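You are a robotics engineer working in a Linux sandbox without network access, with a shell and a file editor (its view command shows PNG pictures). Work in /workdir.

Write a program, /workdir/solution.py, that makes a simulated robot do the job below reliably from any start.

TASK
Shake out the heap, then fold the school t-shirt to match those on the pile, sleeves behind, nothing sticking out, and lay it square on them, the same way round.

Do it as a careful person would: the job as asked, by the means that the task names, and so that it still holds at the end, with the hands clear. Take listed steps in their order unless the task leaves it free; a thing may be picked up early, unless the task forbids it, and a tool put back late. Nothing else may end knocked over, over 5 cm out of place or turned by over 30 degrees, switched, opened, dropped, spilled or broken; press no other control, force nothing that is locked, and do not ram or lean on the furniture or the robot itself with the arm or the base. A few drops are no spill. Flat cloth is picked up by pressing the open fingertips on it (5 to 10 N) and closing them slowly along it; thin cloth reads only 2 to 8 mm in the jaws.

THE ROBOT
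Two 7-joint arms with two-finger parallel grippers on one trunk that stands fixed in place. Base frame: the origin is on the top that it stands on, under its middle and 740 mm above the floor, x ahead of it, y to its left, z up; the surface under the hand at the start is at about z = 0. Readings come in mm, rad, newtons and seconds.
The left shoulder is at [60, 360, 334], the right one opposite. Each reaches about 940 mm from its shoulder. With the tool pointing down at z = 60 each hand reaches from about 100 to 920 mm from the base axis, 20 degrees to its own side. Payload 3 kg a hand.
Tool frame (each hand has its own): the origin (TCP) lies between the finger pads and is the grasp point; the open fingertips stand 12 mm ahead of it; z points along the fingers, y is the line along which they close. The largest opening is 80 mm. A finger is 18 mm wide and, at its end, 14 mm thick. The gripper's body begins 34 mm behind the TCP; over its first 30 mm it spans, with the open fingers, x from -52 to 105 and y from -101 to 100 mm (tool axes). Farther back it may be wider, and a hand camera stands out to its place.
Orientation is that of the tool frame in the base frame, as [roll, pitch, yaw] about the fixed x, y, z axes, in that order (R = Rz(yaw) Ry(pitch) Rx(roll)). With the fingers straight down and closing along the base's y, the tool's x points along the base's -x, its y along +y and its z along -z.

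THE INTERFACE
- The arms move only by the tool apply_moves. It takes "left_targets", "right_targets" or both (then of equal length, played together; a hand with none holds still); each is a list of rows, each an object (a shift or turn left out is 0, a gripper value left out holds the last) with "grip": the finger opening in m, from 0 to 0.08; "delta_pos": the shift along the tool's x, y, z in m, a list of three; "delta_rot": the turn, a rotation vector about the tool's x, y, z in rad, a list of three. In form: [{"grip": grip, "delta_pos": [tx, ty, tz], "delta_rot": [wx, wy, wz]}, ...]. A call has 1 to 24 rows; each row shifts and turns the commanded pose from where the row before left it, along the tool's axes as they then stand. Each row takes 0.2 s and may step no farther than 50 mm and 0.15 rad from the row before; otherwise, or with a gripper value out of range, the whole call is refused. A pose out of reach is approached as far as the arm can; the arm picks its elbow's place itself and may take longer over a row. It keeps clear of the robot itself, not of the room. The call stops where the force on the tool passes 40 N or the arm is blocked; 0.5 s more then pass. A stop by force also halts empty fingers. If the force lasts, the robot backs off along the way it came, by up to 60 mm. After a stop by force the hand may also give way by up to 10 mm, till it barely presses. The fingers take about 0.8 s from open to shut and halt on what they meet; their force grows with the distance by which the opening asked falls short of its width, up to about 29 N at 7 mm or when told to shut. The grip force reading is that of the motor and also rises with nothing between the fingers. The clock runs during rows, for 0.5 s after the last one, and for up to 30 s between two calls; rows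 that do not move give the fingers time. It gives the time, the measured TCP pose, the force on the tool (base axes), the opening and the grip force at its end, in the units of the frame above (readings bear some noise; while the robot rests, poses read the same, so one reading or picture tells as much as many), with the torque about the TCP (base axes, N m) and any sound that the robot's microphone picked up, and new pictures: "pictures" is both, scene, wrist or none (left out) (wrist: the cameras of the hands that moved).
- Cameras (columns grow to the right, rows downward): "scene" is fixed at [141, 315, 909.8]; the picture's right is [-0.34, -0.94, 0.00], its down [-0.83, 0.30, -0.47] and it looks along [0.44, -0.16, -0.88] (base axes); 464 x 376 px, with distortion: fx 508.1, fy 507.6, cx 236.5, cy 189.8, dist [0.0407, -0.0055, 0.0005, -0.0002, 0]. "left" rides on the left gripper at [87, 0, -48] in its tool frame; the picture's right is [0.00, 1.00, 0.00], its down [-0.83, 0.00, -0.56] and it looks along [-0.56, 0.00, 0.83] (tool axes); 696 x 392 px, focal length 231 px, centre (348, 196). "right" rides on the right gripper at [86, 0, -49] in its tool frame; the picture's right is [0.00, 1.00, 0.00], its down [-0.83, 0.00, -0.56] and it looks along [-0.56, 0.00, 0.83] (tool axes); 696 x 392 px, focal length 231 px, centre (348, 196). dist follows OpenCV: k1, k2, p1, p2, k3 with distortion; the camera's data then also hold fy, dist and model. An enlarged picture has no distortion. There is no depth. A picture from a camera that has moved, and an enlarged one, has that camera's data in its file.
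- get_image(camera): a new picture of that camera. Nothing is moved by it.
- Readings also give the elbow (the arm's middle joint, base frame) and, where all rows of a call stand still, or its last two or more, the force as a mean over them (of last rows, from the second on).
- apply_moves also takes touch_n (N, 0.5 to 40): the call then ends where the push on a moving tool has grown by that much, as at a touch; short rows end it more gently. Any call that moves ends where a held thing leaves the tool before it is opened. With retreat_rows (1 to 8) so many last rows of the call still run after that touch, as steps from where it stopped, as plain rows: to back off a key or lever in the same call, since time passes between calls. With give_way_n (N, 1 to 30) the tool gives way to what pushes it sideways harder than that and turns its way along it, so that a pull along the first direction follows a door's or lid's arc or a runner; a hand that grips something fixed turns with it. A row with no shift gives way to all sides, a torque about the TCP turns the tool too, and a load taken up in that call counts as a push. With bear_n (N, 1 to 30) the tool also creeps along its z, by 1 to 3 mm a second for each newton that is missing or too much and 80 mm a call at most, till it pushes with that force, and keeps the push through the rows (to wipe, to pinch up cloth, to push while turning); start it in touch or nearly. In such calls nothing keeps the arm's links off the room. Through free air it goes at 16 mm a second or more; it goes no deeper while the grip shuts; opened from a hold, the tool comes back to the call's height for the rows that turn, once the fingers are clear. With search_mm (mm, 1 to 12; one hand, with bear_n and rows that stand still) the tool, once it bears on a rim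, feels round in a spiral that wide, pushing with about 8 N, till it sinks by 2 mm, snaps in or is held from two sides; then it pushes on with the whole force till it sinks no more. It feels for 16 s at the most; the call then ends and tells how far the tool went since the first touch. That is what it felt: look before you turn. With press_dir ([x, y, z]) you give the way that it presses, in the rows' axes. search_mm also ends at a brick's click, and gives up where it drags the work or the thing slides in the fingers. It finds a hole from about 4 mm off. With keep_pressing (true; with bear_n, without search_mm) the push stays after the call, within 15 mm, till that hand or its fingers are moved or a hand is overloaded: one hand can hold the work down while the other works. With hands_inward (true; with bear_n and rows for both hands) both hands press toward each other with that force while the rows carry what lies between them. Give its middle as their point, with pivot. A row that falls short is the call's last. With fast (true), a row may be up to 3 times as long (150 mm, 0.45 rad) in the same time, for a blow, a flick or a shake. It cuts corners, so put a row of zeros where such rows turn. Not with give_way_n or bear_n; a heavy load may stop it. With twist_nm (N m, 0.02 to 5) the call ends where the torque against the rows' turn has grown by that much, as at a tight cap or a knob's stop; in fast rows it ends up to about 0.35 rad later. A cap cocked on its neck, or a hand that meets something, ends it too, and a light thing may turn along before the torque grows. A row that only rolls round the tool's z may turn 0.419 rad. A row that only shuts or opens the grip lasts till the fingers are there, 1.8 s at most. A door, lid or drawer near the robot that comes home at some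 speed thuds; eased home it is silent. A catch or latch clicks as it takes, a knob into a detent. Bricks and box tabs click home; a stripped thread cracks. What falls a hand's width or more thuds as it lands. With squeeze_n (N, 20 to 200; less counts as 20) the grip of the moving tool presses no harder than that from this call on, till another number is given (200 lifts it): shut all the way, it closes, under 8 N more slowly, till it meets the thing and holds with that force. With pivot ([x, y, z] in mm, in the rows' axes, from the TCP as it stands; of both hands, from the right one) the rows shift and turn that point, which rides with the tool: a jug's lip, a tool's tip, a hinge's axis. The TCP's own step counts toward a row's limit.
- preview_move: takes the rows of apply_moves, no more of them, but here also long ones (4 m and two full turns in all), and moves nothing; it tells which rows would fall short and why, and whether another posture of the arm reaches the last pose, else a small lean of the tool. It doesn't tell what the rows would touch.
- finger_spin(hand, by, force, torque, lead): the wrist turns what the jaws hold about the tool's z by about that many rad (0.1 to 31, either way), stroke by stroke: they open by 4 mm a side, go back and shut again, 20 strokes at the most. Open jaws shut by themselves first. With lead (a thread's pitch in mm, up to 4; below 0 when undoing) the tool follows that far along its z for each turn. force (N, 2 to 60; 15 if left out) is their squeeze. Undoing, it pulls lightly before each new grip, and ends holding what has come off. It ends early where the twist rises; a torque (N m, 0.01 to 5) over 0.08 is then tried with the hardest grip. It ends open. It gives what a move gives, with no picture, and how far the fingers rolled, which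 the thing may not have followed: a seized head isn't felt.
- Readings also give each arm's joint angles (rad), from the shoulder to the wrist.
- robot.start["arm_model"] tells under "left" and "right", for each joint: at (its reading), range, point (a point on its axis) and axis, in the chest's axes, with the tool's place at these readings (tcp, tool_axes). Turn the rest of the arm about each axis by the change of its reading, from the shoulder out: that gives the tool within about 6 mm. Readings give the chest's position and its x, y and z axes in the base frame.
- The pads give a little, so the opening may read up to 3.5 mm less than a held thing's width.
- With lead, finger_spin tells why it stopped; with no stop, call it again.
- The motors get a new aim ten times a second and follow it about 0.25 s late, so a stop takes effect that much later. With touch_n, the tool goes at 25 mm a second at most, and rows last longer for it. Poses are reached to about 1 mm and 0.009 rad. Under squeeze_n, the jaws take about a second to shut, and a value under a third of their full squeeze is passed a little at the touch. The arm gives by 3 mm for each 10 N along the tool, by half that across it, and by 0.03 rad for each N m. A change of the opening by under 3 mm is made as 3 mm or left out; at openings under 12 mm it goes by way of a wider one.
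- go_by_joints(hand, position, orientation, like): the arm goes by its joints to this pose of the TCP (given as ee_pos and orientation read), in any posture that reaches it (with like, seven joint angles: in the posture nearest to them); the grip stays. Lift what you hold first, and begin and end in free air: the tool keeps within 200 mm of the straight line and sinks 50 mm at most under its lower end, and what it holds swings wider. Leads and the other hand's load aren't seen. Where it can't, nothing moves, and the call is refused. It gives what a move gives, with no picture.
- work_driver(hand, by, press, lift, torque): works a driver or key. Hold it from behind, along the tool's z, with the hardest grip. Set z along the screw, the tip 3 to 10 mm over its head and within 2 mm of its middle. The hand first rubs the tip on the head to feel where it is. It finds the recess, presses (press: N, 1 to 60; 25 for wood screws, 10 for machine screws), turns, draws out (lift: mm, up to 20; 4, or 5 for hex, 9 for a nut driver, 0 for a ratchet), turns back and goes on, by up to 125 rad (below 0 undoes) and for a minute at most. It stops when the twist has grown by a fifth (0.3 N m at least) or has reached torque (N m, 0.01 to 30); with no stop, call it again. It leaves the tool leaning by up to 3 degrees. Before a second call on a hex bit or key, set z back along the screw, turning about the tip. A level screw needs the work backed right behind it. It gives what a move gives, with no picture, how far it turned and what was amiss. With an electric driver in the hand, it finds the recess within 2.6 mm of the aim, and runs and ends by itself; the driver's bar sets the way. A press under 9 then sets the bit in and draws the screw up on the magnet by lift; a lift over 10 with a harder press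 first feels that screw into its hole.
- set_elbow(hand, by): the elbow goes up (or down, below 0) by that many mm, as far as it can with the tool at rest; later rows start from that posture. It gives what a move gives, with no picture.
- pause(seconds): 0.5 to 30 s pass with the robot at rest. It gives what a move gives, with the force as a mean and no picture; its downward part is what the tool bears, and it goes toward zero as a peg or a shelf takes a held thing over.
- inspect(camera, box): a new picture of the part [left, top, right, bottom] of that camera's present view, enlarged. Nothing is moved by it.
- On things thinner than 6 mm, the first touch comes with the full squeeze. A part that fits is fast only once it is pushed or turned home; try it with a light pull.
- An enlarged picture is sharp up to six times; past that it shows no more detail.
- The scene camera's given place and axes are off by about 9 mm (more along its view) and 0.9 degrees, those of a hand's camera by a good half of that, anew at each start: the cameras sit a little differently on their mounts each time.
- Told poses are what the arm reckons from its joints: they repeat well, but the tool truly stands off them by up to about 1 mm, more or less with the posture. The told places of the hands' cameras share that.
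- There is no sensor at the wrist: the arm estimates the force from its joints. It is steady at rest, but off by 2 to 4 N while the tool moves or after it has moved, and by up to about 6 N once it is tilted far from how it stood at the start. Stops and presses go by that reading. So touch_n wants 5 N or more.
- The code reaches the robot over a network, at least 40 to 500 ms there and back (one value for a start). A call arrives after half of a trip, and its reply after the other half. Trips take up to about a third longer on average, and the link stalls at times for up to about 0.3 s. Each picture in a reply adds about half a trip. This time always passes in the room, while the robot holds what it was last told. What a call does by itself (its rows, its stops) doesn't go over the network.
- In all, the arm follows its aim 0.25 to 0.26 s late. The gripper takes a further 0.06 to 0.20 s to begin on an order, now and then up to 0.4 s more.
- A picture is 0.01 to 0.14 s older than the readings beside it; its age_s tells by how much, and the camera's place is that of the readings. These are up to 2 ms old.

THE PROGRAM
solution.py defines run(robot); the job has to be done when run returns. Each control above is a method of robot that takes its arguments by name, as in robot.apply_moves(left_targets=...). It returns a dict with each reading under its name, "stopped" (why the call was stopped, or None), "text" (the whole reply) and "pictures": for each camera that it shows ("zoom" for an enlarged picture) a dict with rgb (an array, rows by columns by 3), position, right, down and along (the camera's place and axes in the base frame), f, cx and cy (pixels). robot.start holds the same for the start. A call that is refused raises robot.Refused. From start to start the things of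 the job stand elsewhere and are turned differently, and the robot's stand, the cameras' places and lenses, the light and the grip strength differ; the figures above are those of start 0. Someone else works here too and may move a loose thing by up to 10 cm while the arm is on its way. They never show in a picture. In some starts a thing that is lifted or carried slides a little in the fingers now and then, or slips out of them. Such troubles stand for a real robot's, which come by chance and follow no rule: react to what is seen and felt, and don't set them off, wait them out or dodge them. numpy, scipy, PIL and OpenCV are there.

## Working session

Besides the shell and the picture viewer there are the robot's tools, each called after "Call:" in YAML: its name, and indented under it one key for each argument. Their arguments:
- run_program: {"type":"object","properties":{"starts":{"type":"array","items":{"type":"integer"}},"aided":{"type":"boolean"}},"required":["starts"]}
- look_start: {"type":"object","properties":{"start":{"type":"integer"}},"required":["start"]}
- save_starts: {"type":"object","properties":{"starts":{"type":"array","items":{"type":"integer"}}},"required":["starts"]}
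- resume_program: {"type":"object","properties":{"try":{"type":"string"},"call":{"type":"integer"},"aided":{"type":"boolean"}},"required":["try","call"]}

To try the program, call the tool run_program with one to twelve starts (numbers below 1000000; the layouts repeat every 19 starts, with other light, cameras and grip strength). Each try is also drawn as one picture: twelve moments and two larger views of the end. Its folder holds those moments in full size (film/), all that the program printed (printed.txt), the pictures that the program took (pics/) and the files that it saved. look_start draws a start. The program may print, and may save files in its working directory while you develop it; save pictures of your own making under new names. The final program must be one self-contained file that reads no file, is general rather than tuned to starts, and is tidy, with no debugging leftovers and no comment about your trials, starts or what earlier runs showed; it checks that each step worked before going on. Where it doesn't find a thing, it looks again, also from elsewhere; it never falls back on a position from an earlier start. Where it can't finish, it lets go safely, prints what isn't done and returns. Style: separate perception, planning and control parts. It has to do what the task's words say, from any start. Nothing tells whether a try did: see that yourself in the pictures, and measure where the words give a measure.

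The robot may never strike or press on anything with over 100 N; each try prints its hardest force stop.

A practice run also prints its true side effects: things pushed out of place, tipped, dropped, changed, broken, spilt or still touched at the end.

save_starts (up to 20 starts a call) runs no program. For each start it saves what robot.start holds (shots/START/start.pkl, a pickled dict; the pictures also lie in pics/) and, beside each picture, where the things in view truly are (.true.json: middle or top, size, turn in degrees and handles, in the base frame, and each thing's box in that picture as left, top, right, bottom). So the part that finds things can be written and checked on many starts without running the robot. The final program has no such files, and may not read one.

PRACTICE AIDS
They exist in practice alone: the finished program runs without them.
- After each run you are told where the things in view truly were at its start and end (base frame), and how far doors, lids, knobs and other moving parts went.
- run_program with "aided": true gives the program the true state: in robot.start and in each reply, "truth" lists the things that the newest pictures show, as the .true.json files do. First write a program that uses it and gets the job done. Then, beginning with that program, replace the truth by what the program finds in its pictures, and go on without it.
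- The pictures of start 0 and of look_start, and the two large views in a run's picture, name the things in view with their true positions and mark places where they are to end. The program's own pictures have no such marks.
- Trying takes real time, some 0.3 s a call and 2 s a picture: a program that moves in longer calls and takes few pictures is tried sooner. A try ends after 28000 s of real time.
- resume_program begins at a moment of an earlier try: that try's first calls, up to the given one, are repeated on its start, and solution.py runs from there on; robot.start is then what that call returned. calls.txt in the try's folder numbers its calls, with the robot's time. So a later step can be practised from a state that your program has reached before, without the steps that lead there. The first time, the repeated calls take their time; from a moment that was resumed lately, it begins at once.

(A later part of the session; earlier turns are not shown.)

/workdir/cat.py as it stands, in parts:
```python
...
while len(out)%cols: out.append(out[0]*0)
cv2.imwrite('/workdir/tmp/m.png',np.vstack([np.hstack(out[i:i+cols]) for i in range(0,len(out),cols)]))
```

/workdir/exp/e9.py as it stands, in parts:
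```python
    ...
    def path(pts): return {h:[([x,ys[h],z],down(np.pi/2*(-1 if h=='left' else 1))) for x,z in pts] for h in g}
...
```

```bash
cd /workdir; for d in runs/014*; do echo $d $(grep VARI $d/log.txt); grep -E "rect|stopped" $d/log.txt | cut -c1-200; tail -3 $d/log.txt | head -1 | cut -c1-40; done; cat > grid.py <<'EOF'
import sys,cv2,numpy as np,glob,os
# grid.py runprefix scale crop(x0,y0,x1,y1) names...
ds=sorted(glob.glob('runs/'+sys.argv[1]+'*')); sc=float(sys.argv[2]); x0,y0,x1,y1=map(int,sys.argv[3].split(',')); rows=[]
for n in sys.argv[4:]:
    row=[]
    for d in ds:
        f=f'{d}/{n}.png'; im=cv2.imread(f) if os.path.exists(f) else np.zeros((y1,x1,3),np.uint8)
        im=cv2.resize(im[y0:y1,x0:x1],None,fx=sc,fy=sc,interpolation=cv2.INTER_AREA)
        cv2.putText(im,d.split('start')[1]+' '+n,(3,14),0,0.5,(0,0,255),1); row.append(im)
    rows.append(np.hstack(row))
cv2.imwrite('tmp/m.png',np.vstack(rows))
EOF
python3 grid.py 014 0.42 130,70,670,600 o0 o1 o3 o4 o5
```

```text
runs/014_start0 VARIANT 5
#14 over t=51.7 real=334 l:[464.9 210.2 119.4] F[ 0.1 -0.5 -0.7] w36.2 r:[474.9  59.3 118.6] F[ 0.5 -1.8  0.4] w36.2 stopped in row 8 (right hand): the force on the tool passed its limit at 46 N (the 
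#29 over t=94.0 real=478 l:[224.1 167.2  86.4] F[-2.7  0.6  0. ] w39.7 r:[374.3 161.2 135. ] F[ 2.8 -2.2  0.4] w36.5 stopped in row 3 (left hand): the force on the tool passed its limit at 40 N (the r
#31 fold t=97.9 real=484 l:[233.9 151.  120.9] F[-1.2  1.5 -0.3] w0.0 r:[373.1 142.7 164.9] F[-1.1 -2.3 -0.7] w4.8 stopped in row 3 (right hand): the force on the tool passed its limit at 48 N (the re
   rect strip [493.   37.7 387.1 279.2 -82.4] fill 0.794
   rect pack [487.2  38.7 386.9 278.9 -84.3] fill 0.787
   rect pack [492.6  38.8 387.8 279.7 -82.3] fill 0.793
#52 look t=161.9 real=576 l:[380.4 480.3
runs/014_start14 VARIANT 6
#14 over t=40.3 real=163 l:[368.8 205.7 137.3] F[-0.6 -0.6  0.8] w35.9 r:[366.8  44.7 133.5] F[ 0.3  0.3 -0.6] w36.4 stopped in row 7 (left hand): the force on the tool passed its limit at 45 N (the r
#29 over t=78.3 real=295 l:[372.3  30.9 112.5] F[-0.4  0.5  0.9] w36.3 r:[646.5 -11.9 112.8] F[0.9 0.1 0. ] w36.4 stopped in row 3 (right hand): the force on the tool passed its limit at 40 N (the rea
   rect strip [467.8 172.8 336.4 184.2  -1.2] fill 0.636
   rect pack [396.2 195.1 197.4 185.  -67. ] fill 0.727
   rect pack [394.6 195.5 199.1 184.7 -67.6] fill 0.719
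#52 look t=139.1 real=480 l:[379.9 479.2
runs/014_start16 VARIANT 0
#23 close t=71.0 real=433 l:[ 216.8 -109.1   12.3] F[-1.  -0.2  0.4] w25.4 r:[ 496.1 -145.    15.1] F[ 0.5 -1.4  1.1] w17.4 stopped in row 4 (left hand): the force on the tool passed its limit at 40 N
#28 mid t=83.4 real=472 l:[474.7 327.  262.3] F[-0.9  0.  -1.3] w80.0 r:[435.8 121.3 301.6] F[0.4 0.1 0.3] w79.7 stopped in row 7 (left hand): the force on the tool passed its limit at 40 N (the readi
#29 over t=84.5 real=474 l:[483.9 322.9 249.6] F[-1.6  0.8 -1.5] w80.0 r:[439.2 122.4 287.8] F[ 1.  -2.1  0.2] w35.8 stopped in row 2 (left hand): the force on the tool passed its limit at 46 N (the r
#31 fold t=88.4 real=480 l:[488.7 291.9 276.8] F[-0.5  1.7 -1. ] w0.0 r:[432.6  98.6 296.7] F[-2.3 -0.7 -0.5] w0.0 stopped in row 3 (right hand): the force on the tool passed its limit at 40 N (the re
   rect strip [451.7 -36.3 390.4 305.6  13.6] fill 0.755
#36 over t=100.2 real=496 l:[611.   85.7 121.3] F[-1.7  1.  -1.5] w40.0 r:[650.4 -71.8 125.2] F[-0.1  0.8  1. ] w40.0 stopped in row 4 (right hand): the force on the tool passed its limit at 46 N (the
   rect pack [451.  -35.9 390.4 305.   13.6] fill 0.757
   rect pack [435.5  -3.9 271.2 227.2 -71.2] fill 0.691
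#51 look t=139.4 real=614 l:[380.8 479.5
runs/014_start18 VARIANT 7
   rect strip [449.3 -85.  366.8 309.   -9.6] fill 0.827
#36 over t=108.2 real=522 l:[632.7 -33.3 125.8] F[-2.2  2.4 -1.3] w40.0 r:[ 603.9 -194.4  123.6] F[ 0.6  3.3 -0.7] w40.0 stopped in row 4 (right hand): the force on the tool passed its limit at 40 N (
   rect pack [445.5 -87.1 366.7 307.   -8.4] fill 0.828
   rect pack [446.1  20.9 329.2 232.1  80.9] fill 0.77
#52 look t=152.9 real=672 l:[379.  479.8
runs/014_start19 VARIANT 4
   rect strip [435.4  35.3 376.9 349.2  -2.3] fill 0.725
#36 over t=106.8 real=560 l:[612.6 111.6 124.6] F[ 0.5  1.2 -1. ] w40.0 r:[608.5 -55.6 124.7] F[ 2.5  0.7 -0.2] w39.6 stopped in row 4 (right hand): the force on the tool passed its limit at 40 N (the
   rect pack [437.4  34.6 378.1 350.1  -2.5] fill 0.722
   rect pack [489.7   7.9 316.  246.8  41. ] fill 0.609
#51 look t=140.5 real=660 l:[380.1 479. 
runs/014_start33 VARIANT 1
#14 over t=46.6 real=227 l:[376.7 197.2 135.2] F[-1.3  0.   0.4] w36.0 r:[365.   43.5 135.5] F[-2.6  0.7 -2.1] w36.0 stopped in row 7 (left hand): the force on the tool passed its limit at 50 N (the r
#21 mid t=69.9 real=284 l:[600.7 350.6 218.5] F[-1.6  0.8  2. ] w79.6 r:[442.5 232.4 241.8] F[-0.1 -0.6  0.1] w79.6 stopped in row 9 (left hand): the arm was blocked (arm near the other arm); the comm
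#28 mid t=83.0 real=355 l:[627.2 149.8 156.3] F[-1.3 -1.1 -0.1] w80.0 r:[399.7 208.3 166.7] F[-0.3  1.   1.1] w79.8 stopped in row 1 (left hand): the arm was blocked (arm near the other arm); the comm
#29 over t=83.7 real=357 l:[627.1 149.8 156.2] F[-1.4 -1.1 -0.2] w48.8 r:[399.7 208.3 166.6] F[-0.2  1.   1.1] w40.0 stopped in row 1 (left hand): the arm was blocked (arm near the other arm); the com
#31 fold t=86.7 real=362 l:[631.1 167.3 145.8] F[-1.8 -1.1  0.2] w0.0 r:[402.9 225.6 161.1] F[-0.3  1.2  2. ] w0.0 stopped in row 1 (left hand): the arm was blocked (arm near the other arm); the comma
#34 look t=90.3 real=369 l:[630.5 167.9 265.8] F[-1.3 -0.6 -0.4] w80.0 r:[402.3 225.7 281.7] F[-1.2 -1.1  0.2] w80.0 stopped in row 1 (left hand): the arm was blocked (arm near the other arm); the com
   rect strip [467.2 192.2 319.8 171.7  20.6] fill 0.667
#37 close t=94.3 real=375 l:[626.5 174.8 252.4] F[-1.1 -0.7  1.1] w10.0 r:[401.6 232.2 276.5] F[-1.3 -1.5  0.2] w9.6 stopped in row 5 (right hand): the arm was blocked; the commanded pose is now the m
#38 fold t=95.4 real=377 l:[626.3 175.  252.3] F[-0.2 -0.7  1.6] w10.0 r:[401.3 232.3 276.8] F[-1.2 -0.9  0.7] w9.6 stopped in row 1 (left hand): the arm was blocked (arm near the other arm); the comm
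#40 up t=97.9 real=381 l:[626.3 175.5 305.9] F[-1.3  0.  -1.2] w34.0 r:[401.5 232.2 330.6] F[-0.5 -0.2 -0.8] w33.6 stopped in row 4 (left hand): the arm was blocked (arm near the other arm); the comma
#42 look t=99.7 real=386 l:[619.7 175.5 303.4] F[-0.1 -1.5 -0.3] w79.6 r:[390.9 191.6 320.5] F[-0.8 -0.3  0.9] w80.0 stopped in row 1 (left hand): the arm was blocked (arm near the other arm); the com
   rect pack [467.3 192.2 317.7 170.4  20. ] fill 0.665
   rect pack [442.1 -15.8 276.9 192.1   3. ] fill 0.737
#51 look t=121.9 real=516 l:[380.1 479.7
runs/014_start35 VARIANT 2
   rect strip [426.3  12.1 402.9 200.4   1. ] fill 0.914
#36 over t=100.6 real=535 l:[612.7  95.8 124.6] F[ 1.3 -0.2  0.7] w39.9 r:[616.3 -67.9 126.3] F[ 2.7 -0.6  0.6] w39.5 stopped in row 4 (right hand): the force on the tool passed its limit at 40 N (the
   rect pack [426.2  12.6 403.8 200.6   1.5] fill 0.913
   rect pack [453.4 -13.3 216.3 215.   -8.3] fill 0.802
#51 look t=140.4 real=688 l:[378.6 480.4
runs/014_start37 VARIANT 3
#30 close t=96.8 real=520 l:[561.9 160.1  18.7] F[-1.6 -0.7  2.2] w5.4 r:[283.5 206.3  12.6] F[-2.9  0.2  0.6] w17.8 stopped in row 5 (right hand): the force on the tool passed its limit at 40 N (the 
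   rect strip [463.5  26.5 340.3 292.8   4.7] fill 0.782
#36 over t=112.8 real=567 l:[613.3 121.3 125.6] F[ 0.3 -0.1 -0.1] w39.8 r:[627.4 -45.3 126.6] F[-1.4 -0.4  1.8] w40.0 stopped in row 4 (right hand): the force on the tool passed its limit at 40 N (the
   rect pack [463.5  26.5 340.3 292.8   4.7] fill 0.782
   rect pack [442.6  22.8 267.3 231.9  53.7] fill 0.634
#51 look t=155.9 real=706 l:[380.5 479.5
```

View /workdir/tmp/m.png

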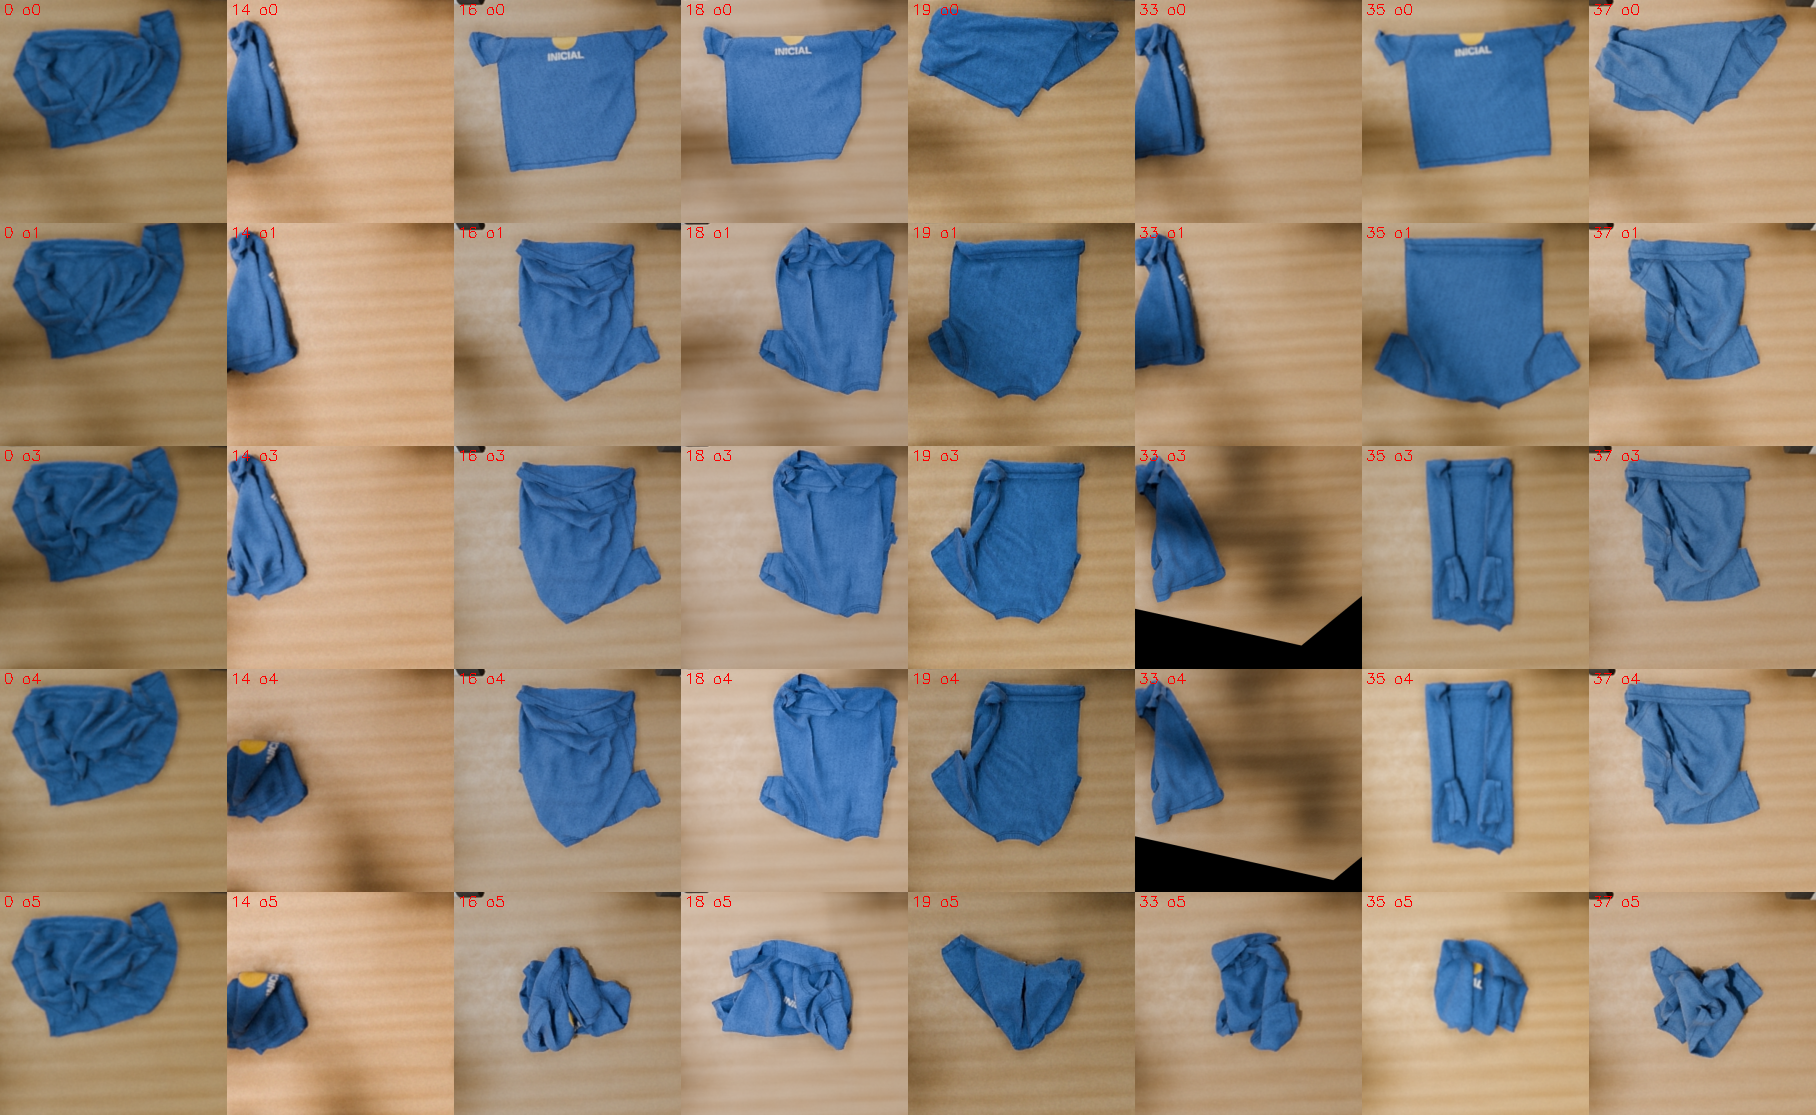

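```bash
cd /workdir; ls; ls runs; cat exp/lib.py
```

```text
__pycache__
cat.py
exp
grid.py
mk.sh
mont.py
pics
runs
shots
solution.py
start0
tmp
002_start1
003_start0
004_start1
004_start10
004_start11
004_start13
004_start17
004_start2
004_start3
004_start5
004_start8
005_start0
006_start0
006_start13
006_start5
006_start8
007_start0
007_start1
007_start11
007_start12
007_start14
007_start16
007_start5
007_start9
008_start0
008_start14
008_start5
008_start9
009_start0
010_start2
011_start0
012_start0
013_start0
014_start0
014_start14
014_start16
014_start18
014_start19
014_start33
014_start35
014_start37
import numpy as np, pickle, time, cv2, os
from scipy.spatial.transform import Rotation as Rot, Slerp
np.set_printoptions(precision=1, suppress=True, linewidth=160)
H=('left','right')
import builtins, traceback
def print(*a,**k):
    with open('log.txt','a') as f: builtins.print(*a,file=f)
def Rz(a): return Rot.from_euler('z',a).as_matrix()
def Ry(a): return Rot.from_euler('y',a).as_matrix()
def Rx(a): return Rot.from_euler('x',a).as_matrix()
def down(yaw=0.0, pitch=0.0, roll=0.0):
    return Rz(yaw) @ np.diag([-1.,1,-1]) @ Ry(pitch) @ Rx(roll)
class Bot:
    def __init__(s, robot):
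        s.robot=robot; s.r=robot.start; s.t0=time.time(); s.n=0; s.truth=robot.start.get('truth')
    def pose(s,h):
        return np.array(s.r[h+'_ee_pos'],float), Rot.from_euler('xyz', s.r[h+'_orientation']).as_matrix()
    def shirt(s):
        for t in s.truth or []:
            if 'own_corners' in t: return t
    def log(s,tag,hs):
        r=s.r
        print(f"#{s.n} {tag} t={r['time']:.1f} real={time.time()-s.t0:.0f}", *[f"{h[0]}:{np.array(r[h+'_ee_pos'])} F{np.array(r[h+'_wrist_force'])} w{r[h+'_grip_width']}" for h in hs], r['stopped'] or '', flush=True)
    def call(s,tag='',**kw):
        s.r=s.robot.apply_moves(**kw); s.n+=1
        if s.r.get('truth'): s.truth=s.r['truth']
        s.log(tag,[h for h in H if h+'_targets' in kw])
        return s.r
    def play(s, paths, tag='', pictures=None, **opt):
        n=len(next(iter(paths.values())))
        for i0 in range(0,n,24):
            kw={}
            for h,path in paths.items():
                p,R=s.pose(h); rows=[]
                for (p1,R1,g) in path[i0:i0+24]:
                    lim=149 if opt.get('fast') else 49.5
                    if np.linalg.norm(p1-p)>lim: p1=p+(p1-p)*lim/np.linalg.norm(p1-p)
                    w=Rot.from_matrix(R.T@R1).as_rotvec(); lim*=0.003
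                    if np.linalg.norm(w)>lim: R1=R@Rot.from_rotvec(w*lim/np.linalg.norm(w)).as_matrix()
                    row={'delta_pos':list(R.T@(p1-p)/1000),'delta_rot':list(Rot.from_matrix(R.T@R1).as_rotvec())}
                    if g is not None: row['grip']=g/1000
                    rows.append(row); p,R=p1,R1
                kw[h+'_targets']=rows
            if pictures and i0+24>=n: kw['pictures']=pictures
            s.call(tag,**kw,**opt)
            if s.r['stopped']: break
        return s.r
    def go(s, tag='', step=45., astep=0.13, n=1, pictures=None, opt={}, **goals):
        # goals: hand=(p,R,grip) or list of those
        goals={h:(g if isinstance(g,list) else [g]) for h,g in goals.items()}
        cur={h:s.pose(h) for h in goals}; paths={h:[] for h in goals}
        for k in range(len(next(iter(goals.values())))):
            m=n; tg={}
            for h in goals:
                g=tuple(goals[h][k])+(None,None)
                p1=cur[h][0] if g[0] is None else np.array(g[0],float); R1=cur[h][1] if g[1] is None else g[1]
                tg[h]=(p1,R1,g[2])
                m=max(m,int(np.ceil(np.linalg.norm(p1-cur[h][0])/step)),int(np.ceil(Rot.from_matrix(cur[h][1].T@R1).magnitude()/astep)))
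            for h in goals:
                p0,R0=cur[h]; p1,R1,g=tg[h]; w=Rot.from_matrix(R0.T@R1).as_rotvec()
                paths[h]+=[(p0+(p1-p0)*i/m,R0@Rot.from_rotvec(w*i/m).as_matrix(),g) for i in range(1,m+1)]
                cur[h]=(p1,R1)
        return s.play(paths,tag,pictures,**opt)
    def grip(s,tag='grip',pictures=None,**g):
        kw={h+'_targets':[{'grip':v/1000}] for h,v in g.items()}
        if pictures: kw['pictures']=pictures
        return s.call(tag,**kw)
    def pic(s,c):
        r=s.robot.get_image(camera=c); s.n+=1
        if r.get('truth'): s.truth=r['truth']
        return r['pictures'][c]
    def show(s):
        t=s.shirt()
        if t: print('   shirt',t['own_corners'],'neck',t['neck'],'open',t['lies_open'],'top',t['top_z'],'c',t['centre'])
def pinch(b,h,xy,yaw,w=40,z0=17,n=7,steps=4,zs=110,pictures=None):
    b.go('over',**{h:[([xy[0],xy[1],zs],down(yaw),w),([xy[0],xy[1],z0],down(yaw),w)]})
    b.call('close',**{h+'_targets':[{'grip':w/1000}]*3+[{'grip':w*(1-(i+1)/steps)/1000} for i in range(steps)]+[{'grip':0}]*1},bear_n=n,**({'pictures':pictures} if pictures else {}))
def wrap(a,c=0,per=2*np.pi): return (a-c+per/2)%per-per/2+c
def arc(h,r,a0,a1,z,pitch,n=None):
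    s=np.array([60,360 if h=='left' else -360]); n=n or int(abs(a1-a0)/0.3)+1
    return [([s[0]+r*np.cos(a),s[1]+r*np.sin(a),z],down(a,pitch)) for a in np.linspace(a0,a1,n+1)[1:]]
def pinch2(b,g,w=36,z0=16,n=7,steps=4,zs=110,pictures=None):
    # g: hand -> (xy, R)
    b.go('over',**{h:[([xy[0],xy[1],zs],R,w),([xy[0],xy[1],z0],R,w)] for h,(xy,R) in g.items()})
    rows=[{'grip':w/1000}]*2+[{'grip':w*(1-(i+1)/steps)/1000,'delta_pos':[1e-4*(-1)**i,0,0]} for i in range(steps)]+[{'grip':0,'delta_pos':[0,0,0]}]*2
    b.call('close',**{h+'_targets':rows for h in g},bear_n=n,**({'pictures':pictures} if pictures else {}))
def ortho(p,x0=0,x1=750,y0=-450,y1=450,res=1.0,z=2):
    X,Y=np.meshgrid(np.arange(x1,x0,-res),np.arange(y1,y0,-res),indexing='ij')
    d=np.stack([X,Y,X*0+z],-1)-p['position']; w=d@p['along']
    u=p['cx']+p['f']*(d@p['right'])/w; v=p['cy']+p['f']*(d@p['down'])/w
    return cv2.remap(np.ascontiguousarray(p['rgb'][...,::-1]),u.astype('f4'),v.astype('f4'),cv2.INTER_LINEAR)
def top(b,name,c=(400,0),h='right',z=420,other=True):
    o='left' if h=='right' else 'right'; sg=1 if h=='right' else -1
    g={h:([c[0]+130,c[1],z],down(0,0.6),80)}
    if other: g[o]=([380,sg*480,350],down(0,0),80)
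    b.go('look',**g,pictures='wrist'); b.show()
    cv2.imwrite(name+'.png',ortho(b.r['pictures'][h],c[0]-330,c[0]+330,c[1]-400,c[1]+400))
def P(xy,z): return np.array([xy[0],xy[1],z],float)
def fold(b,g,ends,zend=24,k=0.85,n=10,tag='fold',zmax=400):
    paths={}
    for h in g:
        p0,R=b.pose(h); e=P(ends[h],zend); r=np.linalg.norm((e-p0)[:2])/2
        paths[h]=[(p0+(e-p0)*(1-np.cos(a))/2+[0,0,min(zmax,k*r)*np.sin(a)],R,None) for a in np.linspace(0,np.pi,n+1)[1:]]
    b.play(paths,tag)
def release(b,hs,w=34,up=120):
    b.call('open',**{h+'_targets':[{'grip':w/1000}] for h in hs})
    b.go('up',**{h:(b.pose(h)[0]+[0,0,up],None) for h in hs},n=4)
def frame(b):
    t=b.shirt(); H0,H1=[np.array(p[:2]) for p in t['own_corners'][:2]]
    o=(H0+H1)/2; v=(H1-H0)/np.linalg.norm(H1-H0); u=np.array([v[1],-v[0]])
    if u@(np.array(t['neck'][:2])-o)<0: u=-u
    v=np.array([-u[1],u[0]])
    return o,u,v
def sidefold(b,o,u,v,s,f=92,B=(305,195)):
    A=(22,149); pts=[A,B]; w=[o+u*p[0]+v*s*p[1] for p in pts]; e=[o+u*p[0]+v*s*(2*f-p[1]) for p in pts]
    own='left' if s*v[1]>0 else 'right'; oth='right' if own=='left' else 'left'
    far=int(w[1][0]>w[0][0]); a=wrap(np.arctan2(u[1],u[0]),0,np.pi)
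    b.go('mid',**{own:(P(w[far],170),down(a)),oth:(P(w[1-far],170),down(a))})
    g={own:(w[far],down(a)),oth:(w[1-far],down(a))}
    pinch2(b,g,zs=100); b.show()
    fold(b,g,{own:e[far],oth:e[1-far]}); b.show()
    release(b,H)
from scipy import ndimage as ndi
def blue(bgr):
    f=cv2.GaussianBlur(bgr,(0,0),1).astype(float)
    return ndi.binary_fill_holes((f[...,0]>1.25*f[...,2]+6))
def rect(b,name,c,z=10):
    h='right'
    im=ortho(b.r['pictures'][h],c[0]-330,c[0]+330,c[1]-400,c[1]+400,z=z)
    lab,n=ndi.label(blue(im)); best=None
    for k in range(1,n+1):
        ii,jj=np.nonzero(lab==k)
        if len(ii)<8000: continue
        pts=np.c_[c[0]+330-ii,c[1]+400-jj].astype('f4'); d=np.linalg.norm(pts.mean(0)-c)
        if best is None or d<best[0]: best=(d,pts)
    (cx,cy),(w,hh),a=cv2.minAreaRect(best[1]); a=np.radians(a)
    if w<hh: w,hh,a=hh,w,a+np.pi/2
    a=wrap(a,0,np.pi); print('   rect',name,np.array([cx,cy,w,hh,np.degrees(a)]),'fill',round(len(best[1])/w/hh,3))
    return np.array([cx,cy]),w,hh,np.array([np.cos(a),np.sin(a)])
def scoop(b,g,w=40,inside=22,z0=20,n=6,steps=4,zs=100,tilt=0.0,keep=1.0,pictures=None):
    # g: hand -> (edge point, inward direction, R); the inner finger stands still
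    goals={};rows={}
    for h,(e,d,R) in g.items():
        c=np.array(e)+np.array(d)*(inside-w/2); d3=P(d,0)
        R=Rot.from_rotvec(np.cross(d3,[0,0,1])*tilt).as_matrix()@R
        goals[h]=[(P(c,zs),R,w),(P(c,z0),R,w)]
        sh=list(R.T@d3*keep*w/2/steps/1000+[1e-5,0,0])
        rows[h+'_targets']=[{'grip':w/1000}]*2+[{'grip':w*(1-(i+1)/steps)/1000,'delta_pos':sh} for i in range(steps)]+[{'grip':0,'delta_pos':[1e-5,0,0]}]*2
    b.go('over',**goals)
    b.call('close',**rows,bear_n=n,**({'pictures':pictures} if pictures else {}))
def variant():
    k=0
    while True:
        try: os.mkdir(f'/workdir/tmp/var{k}'); print('VARIANT',k); return k
        except FileExistsError: k+=1
def toflat(b):
    t=b.shirt(); s=np.array(t['own_corners'][2]); c=np.array(t['centre'])
    d=(c-s)[:2]; a=wrap(np.arctan2(d[1],d[0])-np.pi/2,0,np.pi)
    b.go('park',left=([300,620,420],down(0,0)),right=([480,0,300],down(a)))
    pinch2(b,{'right':(s[:2],down(a))},w=40)
    b.go('up',right=[([s[0]-50,s[1],300],None),([430,250,540],down()),([430,250,480],down())])
    b.go('strip',right=[([430,80,290],down()),([430,-230,40],down())],left=[([380,450,300],down()),([430,330,250],down())],pictures='wrist'); b.show()
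    s=np.array(b.shirt()['own_corners'][3])
    pinch2(b,{'left':(s[:2]-[0,8],down())},w=40,z0=19); b.show()
    def both(pts,y): return dict(left=[([x,y,z],None) for x,z in pts],right=[([x,-y,z],None) for x,z in pts])
    b.go('lift',**both([(430,250),(330,420)],205)); b.show()
    b.go('lay',**both([(270,340),(400,230),(600,25)],205)); b.show()
    release(b,H); top(b,'o0',(430,0))
    Hs=sorted([np.array(p[:2]) for p in b.shirt()['own_corners'][:2]],key=lambda p:-p[1])
    b.go('mid',left=([380,160,200],down(np.pi/4)),right=([380,-160,200],down(-np.pi/4)))
    pinch2(b,{'left':(Hs[0]+[12,-12],down(np.pi/4)),'right':(Hs[1]+[12,12],down(-np.pi/4))}); b.show()
    b.go('lift',**both([(370,230),(300,450),(160,450)],145)); b.show()
    b.go('lay',**both([(150,420),(220,375),(595,22)],145)); b.show()
    release(b,H); top(b,'o1',(400,0))
def sidefold(b,o,u,v,s,f=97,B=(300,198)):
    A=(22,158); pts=[A,B]; w=[o+u*p[0]+v*s*p[1] for p in pts]; e=[o+u*p[0]+v*s*(2*f-p[1]+22) for p in pts]
    own='left' if s*v[1]>0 else 'right'; oth='right' if own=='left' else 'left'
    far=int(w[1][0]>w[0][0]); a=wrap(np.arctan2(u[1],u[0]),0,np.pi)
    b.go('mid',**{own:(P(w[far],170),down(a)),oth:(P(w[1-far],170),down(a))})
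    g={own:(w[far],-s*v,down(a)),oth:(w[1-far],-s*v,down(a))}
    scoop(b,g,z0=16,w=36,inside=24); b.show()
    fold(b,g,{own:e[far],oth:e[1-far]}); b.show()
    release(b,H)
def halffold(b):
    c,L,W,u=rect(b,'strip',(400,0)); v=np.array([-u[1],u[0]]); a=np.arctan2(u[1],u[0]); hem=c+u*L/2
    g={'left':(hem+v*70,-u,down(a-np.pi/2)),'right':(hem-v*70,-u,down(a+np.pi/2))}
    b.go('mid',left=(P(hem+v*120-u*30,200),g['left'][2]),right=(P(hem-v*120-u*30,200),g['right'][2]))
    scoop(b,g,z0=18,w=40,inside=28); b.show()
    e=c-u*(L/2-32)
    fold(b,g,{'left':e+v*70,'right':e-v*70},zend=34,k=0.7,n=14); b.show()
    release(b,H); b.go('apart',left=([300,130,250],None),right=([300,-130,250],None))
```

```bash
cd /workdir; cat exp/e9.py; cat mk.sh mont.py cat.py grid.py
```

```text
def run(robot):
    b=Bot(robot); V=variant()
    toflat(b)
    o,u,v=frame(b)
    sidefold(b,o,u,v,1); top(b,'o2',(400,0))
    o2,u,v2=o,u,v
    sidefold(b,o,u,v,-1); top(b,'o3',(400,0))
    halffold(b); top(b,'o4',(400,0))
    c,L,W,u=rect(b,'pack',(300,0)); v=np.array([-u[1],u[0]]); a=np.arctan2(u[1],u[0])
    two,end,kw=[(0,-1,dict(w=60,inside=48,keep=0)),(0,-1,dict(w=70,inside=58,keep=-1,tilt=0.2)),(0,-1,dict(w=66,inside=85,keep=0)),
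     (0,1,dict(w=60,inside=48,keep=0)),(0,1,dict(w=70,inside=58,keep=-1,tilt=0.2)),
     (1,-1,dict(w=60,inside=48,keep=0)),(1,-1,dict(w=70,inside=58,keep=-1,tilt=0.2)),(1,-1,dict(w=66,inside=85,keep=0))][V%8]
    e=c+end*u*L/2
    if two:
        g={'left':(e+v*68,-end*u,down(a-np.pi/2)),'right':(e-v*68,-end*u,down(a+np.pi/2))}; ys={'left':68,'right':-68}
        b.go('mid',left=([300,130,200],g['left'][2]),right=([300,-130,200],g['right'][2]))
    else:
        g={'right':(e-(end*u*12 if end<0 else 0),-end*u,down(a+np.pi/2))}; ys={'right':0}
        b.go('mid',right=(P(e,200),g['right'][2]),left=([380,400,230],down(-np.pi/2,-0.3)))
    scoop(b,g,z0=26,steps=7,n=8,**kw); b.show()
    def path(pts): return {h:[([x,ys[h],z],down(np.pi/2*(-1 if h=='left' else 1))) for x,z in pts] for h in g}
    x=b.pose('right')[0][0]
    b.go('lift',**path([(x-end*40,110),(c[0]-end*60,300),(330 if end<0 else 520,300)]),n=3,pictures='both'); b.show(); b.pic('left')
    x=330 if end<0 else 520
    b.go('lay',**path([(x,215),(x-end*60,175),(x-end*150,105),(x-end*215,36)]),n=2); b.show()
    release(b,list(g),w=60)
    if two: b.go('apart',left=([500,130,250],None),right=([500,-130,250],None))
    top(b,'o5',(420,0))
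    c,L,W,u=rect(b,'pack',(430,0))
#!/bin/bash
# usage: mk.sh expfile
cat /workdir/exp/lib.py "$@" > /workdir/solution.py; python3 -m py_compile /workdir/solution.py
import sys,cv2,glob,numpy as np,os
# mont.py rundir [cols] [scale] [patterns...]
d=sys.argv[1]; cols=int(sys.argv[2]); sc=float(sys.argv[3]); pats=sys.argv[4:] or ['pics/*.png']
fs=[]
for p in pats: fs+=sorted(glob.glob(os.path.join(d,p)))
W,Hh=int(696*sc),int(392*sc); ims=[]
for f in fs:
    im=cv2.imread(f); k=min(W/im.shape[1],Hh/im.shape[0]); im=cv2.resize(im,None,fx=k,fy=k,interpolation=cv2.INTER_AREA)
    c=np.zeros((Hh,W,3),np.uint8); c[:im.shape[0],:im.shape[1]]=im[:Hh,:W]
    cv2.putText(c,os.path.basename(f)[:-4],(3,14),0,0.5,(0,0,255),1); ims.append(c)
while len(ims)%cols: ims.append(ims[0]*0)
cv2.imwrite('/workdir/tmp/m.png',np.vstack([np.hstack(ims[i:i+cols]) for i in range(0,len(ims),cols)]))
import sys,cv2,numpy as np,glob
cols=int(sys.argv[1]); sc=float(sys.argv[2]); fs=[f for p in sys.argv[3:] for f in sorted(glob.glob(p))]
ims=[cv2.resize(cv2.imread(f),None,fx=sc,fy=sc,interpolation=cv2.INTER_AREA) for f in fs]
h=max(i.shape[0] for i in ims); w=max(i.shape[1] for i in ims); out=[]
for f,i in zip(fs,ims):
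    c=np.zeros((h,w,3),np.uint8); c[:i.shape[0],:i.shape[1]]=i; cv2.putText(c,f.replace('runs/','').replace('start','s')[:-4],(3,14),0,0.5,(0,0,255),1); out.append(c)
while len(out)%cols: out.append(out[0]*0)
cv2.imwrite('/workdir/tmp/m.png',np.vstack([np.hstack(out[i:i+cols]) for i in range(0,len(out),cols)]))
import sys,cv2,numpy as np,glob,os
# grid.py runprefix scale crop(x0,y0,x1,y1) names...
ds=sorted(glob.glob('runs/'+sys.argv[1]+'*')); sc=float(sys.argv[2]); x0,y0,x1,y1=map(int,sys.argv[3].split(',')); rows=[]
for n in sys.argv[4:]:
    row=[]
    for d in ds:
        f=f'{d}/{n}.png'; im=cv2.imread(f) if os.path.exists(f) else np.zeros((y1,x1,3),np.uint8)
        im=cv2.resize(im[y0:y1,x0:x1],None,fx=sc,fy=sc,interpolation=cv2.INTER_AREA)
        cv2.putText(im,d.split('start')[1]+' '+n,(3,14),0,0.5,(0,0,255),1); row.append(im)
    rows.append(np.hstack(row))
cv2.imwrite('tmp/m.png',np.vstack(rows))
```

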